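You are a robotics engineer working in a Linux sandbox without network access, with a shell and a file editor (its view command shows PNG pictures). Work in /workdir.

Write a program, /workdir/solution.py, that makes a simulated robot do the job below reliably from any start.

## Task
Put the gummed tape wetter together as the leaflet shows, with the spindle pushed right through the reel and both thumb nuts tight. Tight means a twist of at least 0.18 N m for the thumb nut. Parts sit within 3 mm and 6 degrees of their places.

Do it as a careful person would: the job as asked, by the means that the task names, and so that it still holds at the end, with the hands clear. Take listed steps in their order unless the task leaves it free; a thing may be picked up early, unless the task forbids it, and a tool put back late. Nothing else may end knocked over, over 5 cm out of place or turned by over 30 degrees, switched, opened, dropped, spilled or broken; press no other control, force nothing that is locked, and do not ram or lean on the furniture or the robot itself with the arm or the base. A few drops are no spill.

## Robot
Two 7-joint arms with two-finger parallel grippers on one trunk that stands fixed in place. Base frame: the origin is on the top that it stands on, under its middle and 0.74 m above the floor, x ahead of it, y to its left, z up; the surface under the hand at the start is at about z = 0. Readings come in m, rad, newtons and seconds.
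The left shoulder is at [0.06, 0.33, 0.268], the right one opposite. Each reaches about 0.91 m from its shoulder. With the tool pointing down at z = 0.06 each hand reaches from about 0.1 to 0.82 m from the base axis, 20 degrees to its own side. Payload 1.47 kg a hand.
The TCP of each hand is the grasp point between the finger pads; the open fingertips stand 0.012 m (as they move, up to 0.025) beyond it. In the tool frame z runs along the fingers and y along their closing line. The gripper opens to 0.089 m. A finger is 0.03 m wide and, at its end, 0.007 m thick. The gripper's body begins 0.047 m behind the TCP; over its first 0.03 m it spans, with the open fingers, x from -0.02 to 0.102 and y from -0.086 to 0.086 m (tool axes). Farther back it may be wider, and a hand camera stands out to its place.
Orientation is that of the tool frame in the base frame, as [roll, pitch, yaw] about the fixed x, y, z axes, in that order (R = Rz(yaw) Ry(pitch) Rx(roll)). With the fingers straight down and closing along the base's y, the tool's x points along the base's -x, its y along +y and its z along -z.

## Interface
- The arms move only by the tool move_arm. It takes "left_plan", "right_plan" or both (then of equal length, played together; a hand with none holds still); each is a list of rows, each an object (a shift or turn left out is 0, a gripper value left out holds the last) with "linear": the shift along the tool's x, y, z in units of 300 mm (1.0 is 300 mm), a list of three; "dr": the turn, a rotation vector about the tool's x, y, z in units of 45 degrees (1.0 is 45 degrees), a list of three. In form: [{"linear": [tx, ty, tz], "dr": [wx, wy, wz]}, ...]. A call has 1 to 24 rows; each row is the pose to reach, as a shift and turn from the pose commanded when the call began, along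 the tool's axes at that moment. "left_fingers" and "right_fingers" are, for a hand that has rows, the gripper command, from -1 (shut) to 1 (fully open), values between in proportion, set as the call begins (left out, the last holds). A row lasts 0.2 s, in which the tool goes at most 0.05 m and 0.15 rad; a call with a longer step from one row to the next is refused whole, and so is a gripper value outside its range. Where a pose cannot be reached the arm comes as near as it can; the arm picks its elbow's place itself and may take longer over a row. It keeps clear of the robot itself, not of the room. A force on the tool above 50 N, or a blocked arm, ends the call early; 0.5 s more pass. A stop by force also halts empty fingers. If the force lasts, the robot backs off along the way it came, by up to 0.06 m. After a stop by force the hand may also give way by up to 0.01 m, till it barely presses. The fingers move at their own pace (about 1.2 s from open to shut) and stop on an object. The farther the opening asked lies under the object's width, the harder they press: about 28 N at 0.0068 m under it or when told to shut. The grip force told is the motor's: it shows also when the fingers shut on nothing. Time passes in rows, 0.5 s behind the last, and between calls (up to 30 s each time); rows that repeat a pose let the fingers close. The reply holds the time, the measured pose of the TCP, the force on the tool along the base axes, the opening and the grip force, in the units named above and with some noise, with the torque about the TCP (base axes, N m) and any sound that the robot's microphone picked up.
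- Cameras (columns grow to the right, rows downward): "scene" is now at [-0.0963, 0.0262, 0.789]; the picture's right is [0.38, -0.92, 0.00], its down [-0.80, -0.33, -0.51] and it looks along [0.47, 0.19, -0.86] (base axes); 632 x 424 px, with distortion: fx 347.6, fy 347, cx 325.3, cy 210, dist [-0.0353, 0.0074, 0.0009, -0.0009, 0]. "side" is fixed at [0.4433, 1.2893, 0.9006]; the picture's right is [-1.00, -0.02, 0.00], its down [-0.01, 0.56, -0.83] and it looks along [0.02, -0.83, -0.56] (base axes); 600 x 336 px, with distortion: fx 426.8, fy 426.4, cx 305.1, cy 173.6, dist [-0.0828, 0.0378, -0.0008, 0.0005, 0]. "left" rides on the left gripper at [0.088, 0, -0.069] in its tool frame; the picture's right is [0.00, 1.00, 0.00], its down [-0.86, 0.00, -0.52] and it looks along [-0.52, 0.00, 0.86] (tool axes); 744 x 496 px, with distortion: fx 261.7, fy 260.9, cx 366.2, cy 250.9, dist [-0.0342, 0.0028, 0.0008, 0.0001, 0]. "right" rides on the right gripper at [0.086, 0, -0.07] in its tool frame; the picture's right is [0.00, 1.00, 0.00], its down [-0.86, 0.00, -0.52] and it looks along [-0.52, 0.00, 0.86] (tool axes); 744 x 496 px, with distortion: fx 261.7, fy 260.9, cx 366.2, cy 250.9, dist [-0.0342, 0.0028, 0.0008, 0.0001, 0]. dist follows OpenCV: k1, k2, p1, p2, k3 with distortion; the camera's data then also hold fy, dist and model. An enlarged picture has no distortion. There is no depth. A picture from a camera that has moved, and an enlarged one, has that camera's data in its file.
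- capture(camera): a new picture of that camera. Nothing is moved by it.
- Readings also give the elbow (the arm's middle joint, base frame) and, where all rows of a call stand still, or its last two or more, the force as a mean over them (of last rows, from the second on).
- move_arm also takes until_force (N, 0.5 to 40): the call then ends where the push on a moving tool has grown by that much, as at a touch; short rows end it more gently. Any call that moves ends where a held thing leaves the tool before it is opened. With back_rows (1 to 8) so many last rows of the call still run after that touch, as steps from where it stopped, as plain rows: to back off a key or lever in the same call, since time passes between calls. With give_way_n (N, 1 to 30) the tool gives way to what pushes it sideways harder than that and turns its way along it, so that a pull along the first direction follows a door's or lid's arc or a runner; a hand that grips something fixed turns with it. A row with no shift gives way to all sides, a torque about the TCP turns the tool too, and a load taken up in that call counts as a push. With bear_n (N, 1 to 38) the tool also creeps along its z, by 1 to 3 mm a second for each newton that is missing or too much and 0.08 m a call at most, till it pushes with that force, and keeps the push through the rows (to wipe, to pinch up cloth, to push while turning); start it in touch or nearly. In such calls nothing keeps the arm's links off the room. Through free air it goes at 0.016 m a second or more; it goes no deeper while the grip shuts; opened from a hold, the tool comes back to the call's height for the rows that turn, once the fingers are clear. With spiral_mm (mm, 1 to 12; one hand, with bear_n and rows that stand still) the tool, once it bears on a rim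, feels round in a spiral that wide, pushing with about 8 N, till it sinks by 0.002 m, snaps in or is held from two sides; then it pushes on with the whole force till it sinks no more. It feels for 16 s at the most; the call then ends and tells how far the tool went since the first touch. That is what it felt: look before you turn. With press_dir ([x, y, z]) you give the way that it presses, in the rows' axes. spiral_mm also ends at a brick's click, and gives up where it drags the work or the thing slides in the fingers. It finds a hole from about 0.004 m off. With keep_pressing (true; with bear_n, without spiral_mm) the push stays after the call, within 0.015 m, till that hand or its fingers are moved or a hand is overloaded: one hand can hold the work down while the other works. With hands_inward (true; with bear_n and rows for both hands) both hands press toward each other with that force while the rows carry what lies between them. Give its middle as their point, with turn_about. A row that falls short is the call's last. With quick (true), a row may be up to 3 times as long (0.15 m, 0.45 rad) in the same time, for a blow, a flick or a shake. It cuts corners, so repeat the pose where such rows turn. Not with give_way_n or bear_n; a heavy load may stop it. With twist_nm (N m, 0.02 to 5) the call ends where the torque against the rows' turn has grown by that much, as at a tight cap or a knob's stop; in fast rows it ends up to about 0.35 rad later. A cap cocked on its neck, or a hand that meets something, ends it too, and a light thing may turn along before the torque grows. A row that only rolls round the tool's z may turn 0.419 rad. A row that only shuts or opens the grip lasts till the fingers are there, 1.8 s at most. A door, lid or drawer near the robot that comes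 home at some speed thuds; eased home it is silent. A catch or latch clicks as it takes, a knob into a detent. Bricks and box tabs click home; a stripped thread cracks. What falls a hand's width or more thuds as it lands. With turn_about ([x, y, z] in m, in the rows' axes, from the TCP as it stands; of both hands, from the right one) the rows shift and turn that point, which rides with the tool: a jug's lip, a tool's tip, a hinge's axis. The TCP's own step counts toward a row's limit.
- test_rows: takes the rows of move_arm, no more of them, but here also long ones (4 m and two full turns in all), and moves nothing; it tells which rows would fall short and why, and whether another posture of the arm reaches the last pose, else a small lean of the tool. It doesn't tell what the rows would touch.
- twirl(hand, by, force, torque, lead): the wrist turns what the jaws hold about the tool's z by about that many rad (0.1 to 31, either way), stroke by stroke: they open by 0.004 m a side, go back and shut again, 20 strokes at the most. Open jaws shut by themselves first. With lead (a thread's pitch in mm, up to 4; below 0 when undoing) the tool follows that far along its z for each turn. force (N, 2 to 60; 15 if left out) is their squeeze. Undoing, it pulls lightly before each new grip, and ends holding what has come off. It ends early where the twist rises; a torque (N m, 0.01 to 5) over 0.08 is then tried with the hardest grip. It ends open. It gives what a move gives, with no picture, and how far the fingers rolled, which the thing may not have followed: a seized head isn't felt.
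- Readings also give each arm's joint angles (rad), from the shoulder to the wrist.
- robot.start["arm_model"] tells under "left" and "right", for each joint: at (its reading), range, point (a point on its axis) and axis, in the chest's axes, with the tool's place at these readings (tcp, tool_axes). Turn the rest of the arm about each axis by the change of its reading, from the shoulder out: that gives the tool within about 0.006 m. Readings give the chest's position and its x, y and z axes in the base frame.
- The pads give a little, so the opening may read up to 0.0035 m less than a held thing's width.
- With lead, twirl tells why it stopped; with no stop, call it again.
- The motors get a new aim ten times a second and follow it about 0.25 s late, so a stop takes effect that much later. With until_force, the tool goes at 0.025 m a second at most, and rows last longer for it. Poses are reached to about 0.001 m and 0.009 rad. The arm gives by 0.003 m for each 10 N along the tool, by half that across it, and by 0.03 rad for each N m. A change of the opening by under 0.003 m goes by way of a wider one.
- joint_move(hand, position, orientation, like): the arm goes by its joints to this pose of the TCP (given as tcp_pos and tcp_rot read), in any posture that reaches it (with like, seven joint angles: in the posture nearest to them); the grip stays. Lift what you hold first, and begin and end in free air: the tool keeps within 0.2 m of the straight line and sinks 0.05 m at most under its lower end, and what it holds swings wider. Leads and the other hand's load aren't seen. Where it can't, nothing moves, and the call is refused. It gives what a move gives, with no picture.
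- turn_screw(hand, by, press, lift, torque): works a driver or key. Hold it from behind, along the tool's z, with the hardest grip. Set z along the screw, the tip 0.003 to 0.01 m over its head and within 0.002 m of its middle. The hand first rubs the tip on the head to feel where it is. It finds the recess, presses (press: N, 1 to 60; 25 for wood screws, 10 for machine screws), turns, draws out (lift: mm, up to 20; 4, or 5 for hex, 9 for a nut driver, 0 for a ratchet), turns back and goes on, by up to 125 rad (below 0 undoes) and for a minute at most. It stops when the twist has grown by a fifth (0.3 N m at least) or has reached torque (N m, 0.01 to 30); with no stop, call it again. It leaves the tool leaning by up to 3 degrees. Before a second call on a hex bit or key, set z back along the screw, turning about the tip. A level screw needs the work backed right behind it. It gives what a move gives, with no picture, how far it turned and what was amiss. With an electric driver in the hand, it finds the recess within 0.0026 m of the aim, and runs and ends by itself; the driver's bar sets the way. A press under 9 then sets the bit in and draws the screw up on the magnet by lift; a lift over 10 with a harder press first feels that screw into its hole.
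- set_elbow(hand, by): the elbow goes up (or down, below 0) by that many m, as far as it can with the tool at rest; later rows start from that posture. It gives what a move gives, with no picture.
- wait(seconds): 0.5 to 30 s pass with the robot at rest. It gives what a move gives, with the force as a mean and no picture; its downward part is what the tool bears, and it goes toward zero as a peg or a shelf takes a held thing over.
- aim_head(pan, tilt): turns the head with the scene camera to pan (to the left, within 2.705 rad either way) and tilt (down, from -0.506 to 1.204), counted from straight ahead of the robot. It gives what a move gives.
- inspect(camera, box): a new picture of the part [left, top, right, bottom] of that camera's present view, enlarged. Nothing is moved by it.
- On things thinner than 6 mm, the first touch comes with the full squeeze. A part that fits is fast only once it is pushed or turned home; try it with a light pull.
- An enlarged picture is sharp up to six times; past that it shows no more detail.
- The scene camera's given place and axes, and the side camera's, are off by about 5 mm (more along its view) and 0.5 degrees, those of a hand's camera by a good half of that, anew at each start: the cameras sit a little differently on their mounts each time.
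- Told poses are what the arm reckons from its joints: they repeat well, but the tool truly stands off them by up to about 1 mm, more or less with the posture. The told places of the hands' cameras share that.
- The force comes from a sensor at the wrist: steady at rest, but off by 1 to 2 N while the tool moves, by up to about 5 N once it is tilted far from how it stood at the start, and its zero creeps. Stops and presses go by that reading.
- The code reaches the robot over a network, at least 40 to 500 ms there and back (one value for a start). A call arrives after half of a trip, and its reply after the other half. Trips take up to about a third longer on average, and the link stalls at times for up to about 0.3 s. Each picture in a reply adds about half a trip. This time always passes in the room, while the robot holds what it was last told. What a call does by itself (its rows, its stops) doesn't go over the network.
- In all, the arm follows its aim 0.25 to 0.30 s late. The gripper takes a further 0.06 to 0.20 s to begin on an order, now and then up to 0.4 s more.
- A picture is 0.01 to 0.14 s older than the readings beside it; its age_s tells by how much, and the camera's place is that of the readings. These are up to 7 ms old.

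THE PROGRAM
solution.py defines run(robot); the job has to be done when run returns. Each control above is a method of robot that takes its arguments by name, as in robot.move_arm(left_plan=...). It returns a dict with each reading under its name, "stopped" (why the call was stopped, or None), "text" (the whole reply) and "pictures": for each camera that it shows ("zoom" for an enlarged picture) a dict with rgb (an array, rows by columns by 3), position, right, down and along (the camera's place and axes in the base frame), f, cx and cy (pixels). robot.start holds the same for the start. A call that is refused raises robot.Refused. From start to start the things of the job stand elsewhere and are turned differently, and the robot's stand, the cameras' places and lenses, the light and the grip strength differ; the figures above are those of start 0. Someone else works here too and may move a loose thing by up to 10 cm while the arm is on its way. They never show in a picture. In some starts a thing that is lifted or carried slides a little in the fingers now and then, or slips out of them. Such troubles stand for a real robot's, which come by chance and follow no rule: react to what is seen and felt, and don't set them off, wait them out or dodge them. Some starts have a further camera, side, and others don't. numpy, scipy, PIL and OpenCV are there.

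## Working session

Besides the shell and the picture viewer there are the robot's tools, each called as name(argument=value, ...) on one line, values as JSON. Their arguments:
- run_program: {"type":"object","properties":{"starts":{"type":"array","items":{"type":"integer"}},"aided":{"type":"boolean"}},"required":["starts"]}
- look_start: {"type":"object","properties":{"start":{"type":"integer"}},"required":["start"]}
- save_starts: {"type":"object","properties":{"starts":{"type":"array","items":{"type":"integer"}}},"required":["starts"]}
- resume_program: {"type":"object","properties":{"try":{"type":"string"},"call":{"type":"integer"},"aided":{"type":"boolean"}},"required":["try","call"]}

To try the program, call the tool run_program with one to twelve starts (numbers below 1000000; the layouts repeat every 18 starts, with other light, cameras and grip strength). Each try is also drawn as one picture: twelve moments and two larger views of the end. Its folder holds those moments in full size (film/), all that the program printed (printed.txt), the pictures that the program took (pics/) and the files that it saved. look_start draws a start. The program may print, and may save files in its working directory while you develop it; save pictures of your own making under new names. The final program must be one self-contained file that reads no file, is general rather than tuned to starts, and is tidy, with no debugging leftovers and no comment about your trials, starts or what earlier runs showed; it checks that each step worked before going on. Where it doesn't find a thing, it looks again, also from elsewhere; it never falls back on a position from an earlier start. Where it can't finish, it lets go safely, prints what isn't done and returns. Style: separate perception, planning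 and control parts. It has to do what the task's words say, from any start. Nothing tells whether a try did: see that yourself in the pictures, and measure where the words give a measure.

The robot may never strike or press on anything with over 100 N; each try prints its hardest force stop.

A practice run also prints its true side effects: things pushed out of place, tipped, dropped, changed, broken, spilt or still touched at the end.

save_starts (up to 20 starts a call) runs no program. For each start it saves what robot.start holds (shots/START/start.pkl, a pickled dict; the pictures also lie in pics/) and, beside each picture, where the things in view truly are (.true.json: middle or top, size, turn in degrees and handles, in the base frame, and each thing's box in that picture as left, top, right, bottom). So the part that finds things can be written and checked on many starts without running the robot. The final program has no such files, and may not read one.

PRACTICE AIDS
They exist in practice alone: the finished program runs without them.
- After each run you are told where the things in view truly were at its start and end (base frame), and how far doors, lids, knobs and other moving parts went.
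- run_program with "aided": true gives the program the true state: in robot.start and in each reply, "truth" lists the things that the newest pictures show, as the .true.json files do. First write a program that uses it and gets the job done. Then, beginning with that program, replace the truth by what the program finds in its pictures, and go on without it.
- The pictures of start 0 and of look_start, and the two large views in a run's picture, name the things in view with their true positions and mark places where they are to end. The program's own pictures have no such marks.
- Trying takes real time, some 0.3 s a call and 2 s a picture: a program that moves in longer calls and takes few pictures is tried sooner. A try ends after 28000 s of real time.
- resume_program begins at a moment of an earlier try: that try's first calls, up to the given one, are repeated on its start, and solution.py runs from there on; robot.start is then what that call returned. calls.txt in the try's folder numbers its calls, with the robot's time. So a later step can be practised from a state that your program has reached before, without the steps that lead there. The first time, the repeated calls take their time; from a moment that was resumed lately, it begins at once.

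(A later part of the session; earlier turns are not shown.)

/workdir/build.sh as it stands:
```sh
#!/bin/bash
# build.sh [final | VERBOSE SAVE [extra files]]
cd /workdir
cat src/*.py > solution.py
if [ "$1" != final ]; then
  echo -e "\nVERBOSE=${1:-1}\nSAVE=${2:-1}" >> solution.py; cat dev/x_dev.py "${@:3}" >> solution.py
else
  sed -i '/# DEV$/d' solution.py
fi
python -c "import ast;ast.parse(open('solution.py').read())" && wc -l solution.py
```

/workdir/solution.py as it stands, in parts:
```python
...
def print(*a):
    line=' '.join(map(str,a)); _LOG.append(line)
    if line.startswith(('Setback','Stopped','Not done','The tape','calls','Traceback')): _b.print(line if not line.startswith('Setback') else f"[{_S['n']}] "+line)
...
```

```bash
cd /workdir; grep -nE "Setback|stock|suspect|identify|==" runs/030_start80/log.txt | cut -c1-220; echo; grep -nE "Setback|stock|suspect|identify" runs/030_start68/log.txt runs/030_start71/log.txt | cut -c1-240; echo; grep -h "short" runs/030_start*/log.txt | awk '{printf "%s ", $2} NR%10==0{print ""}'
```

```text
13:  stock from 11 pics, 1070 cells: gone [] new [('frame', 305, -274, 0, 37), ('leaflet', 659, -75, 0, -57)] missing ['reel holder', 'roller rack', 'reel', 'trough', 'spindle', 'tear bar', 'wetting roller', 'pressure ro
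24:  stock from 17 pics, 1070 cells: gone [] new [('reel holder', 212, 71, 0, -45), ('roller rack', 591, -492, 0, 155), ('reel', 190, 87, 67, -45), ('trough', 184, -154, 11, 45), ('spindle', 368, 83, 13, 175), ('tear bar
25:== reel left 16.7 
52:== spindle right 14.5 
83:== trough left 19.3 
92:Setback: the trough is not where it was.
97:  stock from 4 pics, 171 cells: gone [] new [] missing ['trough']
98:   suspect trough 1.0 [ 0.23  -0.087  0.01 ]
103:   identify trough 0.86 [ 0.23  -0.087  0.012] [ 0.004 -0.014  1.   ] None
104:  identify1 trough 2 pics cpu 4 truth []
105:== trough right 20.9 
130:== wetting roller right 40.2 relay
145:== wetting roller right 34.1 relay
160:== wetting roller right 20.9 
185:== pressure roller right 13.9 
213:== guide roller right 20.7 
236:== guide roller right 30.1 relay
244:Setback: the guide roller is not where it was.
248:  stock from 5 pics, 169 cells: gone [] new [] missing ['guide roller']
249:   suspect guide roller 1.0 [ 0.572 -0.482  0.03 ]
252:   identify guide roller 0.88 [ 0.571 -0.482  0.031] [0.    0.004 1.   ] None
253:  identify2 guide roller 2 pics cpu 3 truth []
254:== guide roller right 15.7 
278:== tear bar right 14.3 
306:== thumb nut right 13.1 
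416:== thumb nut right 14.0 

runs/030_start68/log.txt:12:  stock from 11 pics, 1037 cells: gone [] new [('frame', 447, 115, 0, 35), ('leaflet', 573, -57, 0, -130)] missing ['reel holder', 'roller rack', 'reel', 'trough', 'spindle', 'tear bar', 'wetting roller', 'pressu
runs/030_start68/log.txt:22:  stock from 17 pics, 1037 cells: gone [] new [('reel holder', 671, 324, 0, -155), ('roller rack', 159, -100, 0, 51), ('bundle', 256, -467, 0, 46), ('reel', 694, 334, 69, -155), ('trough', 269, 164, 11, 142), ('s
runs/030_start68/log.txt:103:Setback (felt in): trough 2.2
runs/030_start68/log.txt:265:Setback: the tear bar has slipped out of the fingers.
runs/030_start68/log.txt:269:  stock from 5 pics, 165 cells: gone [] new [] missing ['tear bar']
runs/030_start68/log.txt:270:   suspect tear bar 1.0 [0.452 0.287 0.005]
runs/030_start68/log.txt:275:   identify tear bar 0.78 [0.452 0.286 0.004] [-0.013 -0.001  1.   ] None
runs/030_start68/log.txt:276:  identify1 tear bar 2 pics cpu 1 truth []
runs/030_start71/log.txt:12:  stock from 13 pics, 1118 cells: gone [] new [('frame', 265, 90, 0, 167), ('leaflet', 664, -26, 0, -92)] missing ['reel holder', 'roller rack', 'reel', 'trough', 'spindle', 'tear bar', 'wetting roller', 'pressur
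runs/030_start71/log.txt:23:  stock from 19 pics, 1118 cells: gone [] new [('reel holder', 418, 311, 0, -71), ('roller rack', 390, -363, 0, 92), ('bundle', 710, -551, 0, 90), ('reel', 410, 336, 68, -71), ('trough', 251, 278, 12, 107), ('spi
runs/030_start71/log.txt:224:Setback: the tear bar is not where it was.
runs/030_start71/log.txt:229:  stock from 4 pics, 170 cells: gone [] new [] missing ['tear bar']
runs/030_start71/log.txt:230:   suspect tear bar 1.0 [ 0.266 -0.156  0.004]
runs/030_start71/log.txt:235:   identify tear bar 0.63 [ 0.267 -0.156  0.005] [-0.01  0.    1.  ] None
runs/030_start71/log.txt:236:  identify1 tear bar 2 pics cpu 4 truth []

-1.1 1.1 74.3 1.1 0.3 1.5 1.0 -0.1 6.3 5.8 
-0.9 0.1 75.4 0.2 0.1 0.9 1.1 -0.4 5.8 5.3 
-0.5 1.4 7.0 1.0 0.5 1.7 1.7 -0.4 6.0 6.0 
1.5 0.8 0.7 1.8 0.8 1.3 1.2 -0.8 5.7 5.7 
1.7 0.8 0.6 1.1 0.6 0.8 1.3 -1.0 5.9 5.8 
3.7 0.1 0.6 0.9 1.2 0.6 1.5 0.3 -0.0 4.5 
5.7 -0.5 0.4 74.1 2.1 1.0 0.9 1.0 -0.7 5.0 
5.1 1.0 0.3 0.4 1.4 0.8 1.3 1.1 -1.9 6.0 
5.6 2.0 0.6 0.4 1.2 0.6 1.7 0.6 -0.7 4.9 
5.6 0.4 1.0 0.7 0.8 0.6 1.0 1.4 -0.8 5.1 
5.8 0.5 0.9 1.3 1.1 11.1 1.1 1.4 -0.6 5.0 
5.5 0.1 0.5 0.0 1.2 0.9 1.4 1.3 -0.9 6.1 
5.9 
```

```bash
cd /workdir; sed -n '130,162p;236,246p' runs/030_start80/log.txt | cut -c1-190; grep -n "identify" -B8 runs/030_start71/log.txt | cut -c1-160 | head -12; grep -n "== tear bar" -A14 runs/030_start71/log.txt | cut -c1-170 | tail -16
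```

```text
== wetting roller right 40.2 relay
  [141] t=308.5 move_arm right n=1 p=[0.336, -0.2502, 0.1523] w=0.054 F=[-0.2, -0.3, 0.2] 
  [142] t=312.3 joint_move right n=0 p=[0.7726, -0.424, 0.1289] w=0.054 F=[-0.5, -0.2, -0.4] 
  [143] fit35 wetting roller sup 0.53 len 0.452 at [ 0.771 -0.423  0.02 ] d [-1.4 -4.2 -0.6] [ 0.6  0.  -5.4]
  [143] fit36 wetting roller sup 0.91 len 0.510 at [ 0.773 -0.423  0.021] d [-1.2 -2.1  0.5] [11.   0.  -4.9]
  [144] t=314.6 move_arm right n=3 p=[0.7618, -0.4195, 0.0738] w=0.054 F=[-0.1, -0.7, 0.3] 
  [145] fit37 wetting roller sup 0.92 len 0.467 at [ 0.773 -0.423  0.021] d [-0.2  0.1  0.2] [ 0. -0. -0.]
  [146] t=317.7 move_arm right n=9 p=[0.7691, -0.4218, 0.0388] w=0.054 F=[-0.7, -0.3, 0.2] 
  [147] t=319.4 move_arm right n=1 p=[0.769, -0.4217, 0.039] w=0.0401 F=[-0.8, -0.3, 0.4] 
  [148] t=321.4 move_arm right n=6 p=[0.7517, -0.4153, 0.1278] w=0.0401 F=[-0.4, -0.1, -1.7] 
  [149] t=329.6 joint_move right n=0 p=[0.771, -0.5821, 0.1397] w=0.0401 F=[-0.7, -0.4, -1.3] 
  [150] t=331.5 joint_move right n=0 p=[0.7715, -0.5831, 0.0962] w=0.0401 F=[-0.3, -0.2, -1.2] 
  [151] t=336.8 move_arm right n=24 p=[0.7723, -0.5826, 0.0392] w=0.0401 F=[-0.7, -0.3, 0.5] ["stopped in row 22 (right hand): the force on the tool changed by as much as was asked; the comm
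  [152] t=338.8 move_arm right n=1 p=[0.7712, -0.5819, 0.0379] w=0.0485 F=[-0.2, -0.4, 0.0] 
  [153] t=340.8 move_arm right n=6 p=[0.7649, -0.5809, 0.1294] w=0.048 F=[-0.5, -0.2, -0.9] 
== wetting roller right 34.1 relay
  [154] t=372.2 joint_move right n=0 p=[0.7548, -0.5767, 0.1269] w=0.0485 F=[0.0, -0.4, 0.0] 
  [155] t=373.4 move_arm right n=1 p=[0.7548, -0.577, 0.1271] w=0.0545 F=[0.0, -0.1, 0.2] 
  [156] fit38 wetting roller sup 0.92 len 0.450 at [ 0.776 -0.586  0.021] d [-2.2  0.1 -0.1] [-0.1  0.  -0.4]
  [157] t=375.7 move_arm right n=3 p=[0.7646, -0.5821, 0.073] w=0.0545 F=[-0.5, -0.1, -0.1] 
  [158] t=376.7 move_arm right n=1 p=[0.7646, -0.5821, 0.0734] w=0.0545 F=[-0.3, -0.1, -0.2] 
  [159] fit39 wetting roller sup 0.92 len 0.469 at [ 0.776 -0.586  0.021] d [ 0.5  0.1 -0.1] [-0. -0.  0.]
  [160] t=380.1 move_arm right n=10 p=[0.7716, -0.5844, 0.039] w=0.0545 F=[-0.2, -0.1, 0.3] 
  [161] t=382.3 move_arm right n=1 p=[0.7715, -0.5842, 0.0391] w=0.0396 F=[-0.5, -0.1, 0.2] 
  [162] t=384.4 move_arm right n=6 p=[0.7546, -0.5792, 0.1288] w=0.0396 F=[-0.2, -0.2, -1.2] 
  [163] t=388.1 joint_move right n=0 p=[0.7255, -0.7116, 0.1399] w=0.0396 F=[-0.2, -0.1, -1.6] 
  [164] t=390.1 joint_move right n=0 p=[0.7261, -0.7119, 0.0974] w=0.0396 F=[-0.1, -0.3, -1.7] 
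  [165] t=395.4 move_arm right n=24 p=[0.7268, -0.7119, 0.0383] w=0.0396 F=[0.0, -0.1, 0.3] ["stopped in row 23 (right hand): the force on the tool changed by as much as was asked; the comma
  [166] t=397.7 move_arm right n=1 p=[0.7254, -0.7109, 0.0353] w=0.0473 F=[-0.3, -0.2, 0.4] 
  [167] t=399.9 move_arm right n=6 p=[0.7149, -0.7137, 0.1262] w=0.0473 F=[0.0, -0.2, 0.1] 
== wetting roller right 20.9 
  [168] t=408.6 joint_move right n=0 p=[0.6982, -0.6993, 0.1236] w=0.0473 F=[0.2, -0.1, -0.2] 
  [169] t=409.9 move_arm right n=1 p=[0.6983, -0.6994, 0.1236] w=0.054 F=[-0.2, 0.0, -0.1] 
== guide roller right 30.1 relay
  [238] t=567.6 joint_move right n=0 p=[0.2962, -0.281, 0.1902] w=0.0259 F=[0.2, -0.2, -0.7] 
  [239] t=570.8 joint_move right n=0 p=[0.614, -0.5146, 0.1897] w=0.0259 F=[-0.1, 0.1, 0.0] 
  [240] t=572.0 joint_move right n=0 p=[0.6136, -0.5141, 0.1101] w=0.0259 F=[-0.2, -0.3, -0.2] 
  [241] t=573.8 move_arm right n=1 p=[0.6137, -0.5143, 0.1105] w=0.0821 F=[-0.3, -0.2, 0.2] 
  [242] fit64 guide roller sup 0.21 len 0.165 at [ 0.614 -0.508  0.004] d [1.5 5.  0.3] [-0.   0.   0.6]
  [242] fit65 guide roller sup 0.25 len 0.184 at [ 0.617 -0.51   0.009] d [-2.2  5.3  5.8] [ 0.7  0.  -2.9]
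  [243] t=576.3 move_arm right n=5 p=[0.6109, -0.5203, 0.1701] w=0.0821 F=[0.1, -0.5, -0.4] 
Setback: the guide roller is not where it was.
  [246] t=581.2 joint_move right n=0 p=[0.5048, -0.4866, 0.2201] w=0.0821 F=[0.3, 0.0, -0.4] 
  [248] t=583.8 joint_move right n=0 p=[0.3967, -0.6597, 0.2199] w=0.0821 F=[0.0, 0.3, -0.4] 
227-  [232] t=475.2 joint_move left n=0 p=[0.4053, 0.1986, 0.3789] w=0.0384 F=[0.2, 0.5, -0.1] 
228-  [233] t=478.4 joint_move right n=0 p=[0.426, -0.0283, 0.2198] w=0.026 F=[0.4, 0.3, -0.3] 
229-  stock from 4 pics, 170 cells: gone [] new [] missing ['tear bar']
230-   suspect tear bar 1.0 [ 0.266 -0.156  0.004]
231-  [235] t=486.5 joint_move right n=0 p=[0.3274, -0.1108, 0.1695] w=0.026 F=[-0.1, 0.7, -0.2] 
232-  [237] t=488.6 joint_move right n=0 p=[0.3288, -0.1109, 0.1903] w=0.026 F=[-0.2, 0.3, -0.4] 
233-  [238] t=492.5 joint_move right n=0 p=[0.2515, -0.1307, 0.1904] w=0.026 F=[0.2, 0.5, -0.1] 
234-  [239] t=493.8 joint_move right n=0 p=[0.2522, -0.1302, 0.1701] w=0.026 F=[0.3, 0.4, -0.3] 
235:   identify tear bar 0.63 [ 0.267 -0.156  0.005] [-0.01  0.    1.  ] None
236:  identify1 tear bar 2 pics cpu 4 truth []
--
237:== tear bar right 15.6 
238-  [241] t=501.1 joint_move left n=0 p=[0.2687, 0.1573, 0.4165] w=0.0384 F=[0.0, 0.7, -0.2] 
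239-  [242] t=503.2 joint_move right n=0 p=[0.2682, -0.1566, 0.1173] w=0.026 F=[-0.2, 0.2, -0.7] 
240-  [243] t=504.7 move_arm right n=1 p=[0.2681, -0.1565, 0.1174] w=0.038 F=[0.2, 0.4, -0.5] 
241-  [244] fit68 tear bar sup 0.98 len 0.312 at [ 0.267 -0.156  0.004] d [ 0.4  0.  -0.7] [ 0.2 -0.1  0. ]
242-  [245] t=506.9 move_arm right n=3 p=[0.2679, -0.1563, 0.0622] w=0.038 F=[-0.1, 0.4, -0.1] 
243-  [246] t=508.1 move_arm right n=1 p=[0.2679, -0.1563, 0.0621] w=0.038 F=[0.1, 0.5, -0.5] 
244-  [247] t=509.2 move_arm right n=1 p=[0.2669, -0.1571, 0.0621] w=0.038 F=[0.2, 0.5, -0.7] 
245-  [248] fit69 tear bar sup 0.98 len 0.326 at [ 0.267 -0.156  0.004] d [-0.  -0.1 -0.3] [-0.3 -0.1 -0. ]
246-  [249] t=512.7 move_arm right n=10 p=[0.2675, -0.1563, 0.0272] w=0.038 F=[0.1, 0.6, -0.5] 
247-  [250] t=514.5 move_arm right n=1 p=[0.2675, -0.1564, 0.0273] w=0.024 F=[0.3, 0.4, -0.3] 
248-  [251] t=516.8 move_arm right n=7 p=[0.2682, -0.1571, 0.1197] w=0.024 F=[0.1, 0.4, -0.8] 
249-  [252] t=519.6 joint_move right n=0 p=[0.2679, -0.1573, 0.3] w=0.024 F=[-0.2, 0.3, -0.8] 
250-  [253] t=521.7 joint_move right n=0 p=[0.1092, 0.0308, 0.3] w=0.024 F=[0.4, 0.1, -0.9] 
251-  [254] t=523.4 joint_move right n=0 p=[0.1224, 0.1235, 0.1279] w=0.024 F=[0.1, 0.4, -0.9] 
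```

```bash
cd /workdir; grep -hoiE "[a-z ]*(crack|thud|click|sound|heard)[a-z ]*" runs/030_start*/log.txt | sort | uniq -c; ./build.sh final; awk 'length>120{print FILENAME":"FNR": "length}' src/*.py | wc -l; awk 'length>120 && !/# DEV$/{print FILENAME":"FNR": "$0}' src/*.py; python -m pyflakes solution.py 2>&1 | head; python - <<'E'
import ast,re,collections
s=open('/workdir/solution.py').read(); t=ast.parse(s)
names=[]
for n in ast.walk(t):
    if isinstance(n,(ast.FunctionDef,ast.ClassDef)): names.append(n.name)
for n in t.body:
    if isinstance(n,ast.Assign):
        for x in ast.walk(n.targets[0]):
            if isinstance(x,ast.Name): names.append(x.id)
    if isinstance(n,(ast.Import,ast.ImportFrom)): names+= [a.asname or a.name for a in n.names]
print([n for n in names if len(re.findall(r'\b'+n+r'\b',s))<2])
print('no docstring:',[n.name for n in ast.walk(t) if isinstance(n,(ast.FunctionDef,ast.ClassDef)) and not ast.get_docstring(n) and n.end_lineno-n.lineno>6])
E
```

```text
      1  thud
      1 heard
2239 solution.py
36
src/1_shapes.py:92:     return Shape().box((-95, 95), (-55, 55), (0.5, 8)).box((-60, 10), (10, 18), (8, 40)).box((-60, 10), (-18, -10), (8, 40))
src/1_shapes.py:196:     grips = (Grip(2 * radius, depths), Grip(68, (4,), 0), Grip(2 * AXLE_R, (4,), 90, 39), Grip(2 * AXLE_R, (4,), 90, -39))
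src/1_shapes.py:207:             falls=(Fall(90, (Grip(51, ()),), (12, -10.6), along=34.5),))    # the corner of one finger goes into the bore
src/1_shapes.py:216: BAR = Kind("tear bar", bar_shape(), 0.0045, (Grip(24, (2.5, -0.5)), Grip(24, (2.5,), 90, 33), Grip(24, (2.5,), 90, -33)))
src/1_shapes.py:218:            falls=(Fall(90, (Grip(25.5, (4,), 0), Grip(15, (4, -1.5))), drop=3), Fall(180, (Grip(25.5, (4, 1), 0),), drop=6)))
src/2_fit.py:228:     fit = fit_edges(shape, thing.place, pictures, (0.0012, 0.0003, 0.0006, 0.005, 0.015 * tip, 0.005), FINE_SPANS[1:], axes=tool)
src/3_find.py:113:         axes = [np.arange(low, high, self.CELL) for low, high in zip(points.min(0)[:2] - 0.08, points.max(0)[:2] + 0.08)]
src/3_find.py:149:         turns = np.arange(0, 360 if kind in (LEAFLET, SPINDLE) else 10 if kind is NUT else 180, 10 if kind.grips else 4) * DEG
src/3_find.py:182:         guesses += [(0.7, holder.place @ pose((x, 0, 0.068))) for holder in known if holder.kind is HOLDER for x in (-0.025, 0.025)]
src/4_plan.py:32:             joint[:, :3, :3] += np.sin(angles)[:, None, None] * cross + (1 - np.cos(angles))[:, None, None] * (cross @ cross)
src/4_plan.py:49:             step = (slopes @ np.linalg.solve(slopes.swapaxes(1, 2) @ slopes + 2e-4 * np.eye(6), error[..., None]))[..., 0]
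src/4_plan.py:81:         return np.array([(x, y, 0, 0.066), (x - 0.07, y, 0.025, 0.032), *((x, y, z, 0.056) for z in np.arange(0.025, top + 0.02, 0.025))])
src/4_plan.py:94:         balls += [(wrist + back * backward + side * 0.033 * axes[:, 5], 0.052) for back in (0.07, 0) for side in (-1, 1)]
src/4_plan.py:143:     gaps = by_chunks(lambda chunk: (cdist(chunk, others[:, :3]) - others[:, 3]).min(1), balls[..., :3].reshape(-1, 3), 500)
src/4_plan.py:196:         return sum(5 * (norm(change, axis=(1, 2)) < 0.2) + 3 * (norm(change[:, :3, 3], axis=1) < 0.05) for change in changes)
src/4_plan.py:202:         astray = norm(self.spots - spot * (1, 1, 0), axis=1).min() > 0.06 or ball_gaps(np.c_[spot, 0], self.fixed)[0] < 0.01
src/4_plan.py:203:         return in_the_air + astray + 0.25 * sum(ghost.kind is kind and apart(ghost.place, place) < 0.035 for ghost in self.ghosts)
src/4_plan.py:302:             gaps[fresh] = np.min([room.hand_gaps(tools, points, skip) for tools in (works[fresh], halfway, readies[fresh])], 0)
src/4_plan.py:436:     """A transfer that turns a fallen part back by a right angle: the hand leans one way to take it, the other to leave it."""
src/4_plan.py:444:             best = cheapest([best, *(Transfer(hold, pick, put, goal) for put in plan_puts(room, pick.hand, thing, hold, goal)[:2])])
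src/4_plan.py:467:         if best and best.put.cost < 10 + best.pick.cost / 2 and onward and onward.pick.cost < 6 + (10 + 2 * count) * bool(fall):
src/4_plan.py:511:         for height, inward in ((0.14, 0), (0.19, 0), (0.24, 0), (0.14, 0.5), (0.3, 0), (0.22, 1), (0.3, 0.5), (0.37, 1)):
src/4_plan.py:592:                        | behind_bodies(eye, cells[seen], [(shape, move @ place) for shape, place in picture.blockers[1:]]
src/4_plan.py:602:     tools = tools[tools[:, 1, 3] * np.sign(arm.shoulder[1]) > 0.1 - 0.5 * tools[:, 0, 3]]    # not into the other arm's room
src/4_plan.py:612:                       for turn, ahead, aside, height in grid(range(0, 360, 30), (-0.12, -0.03), (-0.07, 0, 0.07), (0.04, 0.12))])
src/4_plan.py:622:         return stance.cost + 2 * joint_span(stance.posture, posture_of(stance.hand)) + 25 * norm(eye - spot) - 15 * parallax
src/6_job.py:100:         return [other.body for other in self.room.things if other is not thing and apart(other.place, thing.place) < 0.45]
src/6_job.py:179:                 merit, near = max(((merit - room.doubt(kind, place), place) for merit, place in found), key=lambda s: s[0])
src/6_job.py:192:         fit = fit_edges(FRAME.shape, levelled(frame.place), pictures, (0.01, 0.01, 0.0003, 0.002, 0.002, 0.03), WIDE_SPANS,
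src/6_job.py:202:         pictures = [body.picture(hand) for hand in HANDS] + [body.head_picture(pan, 1.1) for pan in (-0.5, -1.5, 1.5, 0.5)]
src/6_job.py:247:         fit = fit_edges(FRAME.shape, frame.place, pictures, (0.005, 0.005, 0.001, 0.003, 0.003, 0.02), spans, self.others(frame))
src/6_job.py:431:         body.glide(hand, *[turned_to(angle, body.aims[hand]) for angle in np.linspace(0, last, 7)[1:]], twist_nm=self.SNUG)
src/6_job.py:480:         things = [thing for thing in room.things if thing.step is step] or [thing for thing in room.find(step.kind) if not thing.step]
src/6_job.py:541:         print(f"Not done: {', '.join(left)}." if left else "The tape wetter is together, and both thumb nuts are tight.")
python3.13: No module named pyflakes
[]
no docstring: ['frame_shape', 'trough_shape', 'Thing', 'Transfer', 'box', '__init__', '__init__', 'layer', '__init__', '__init__', 'shortened', '__init__', 'do', 'run']
```

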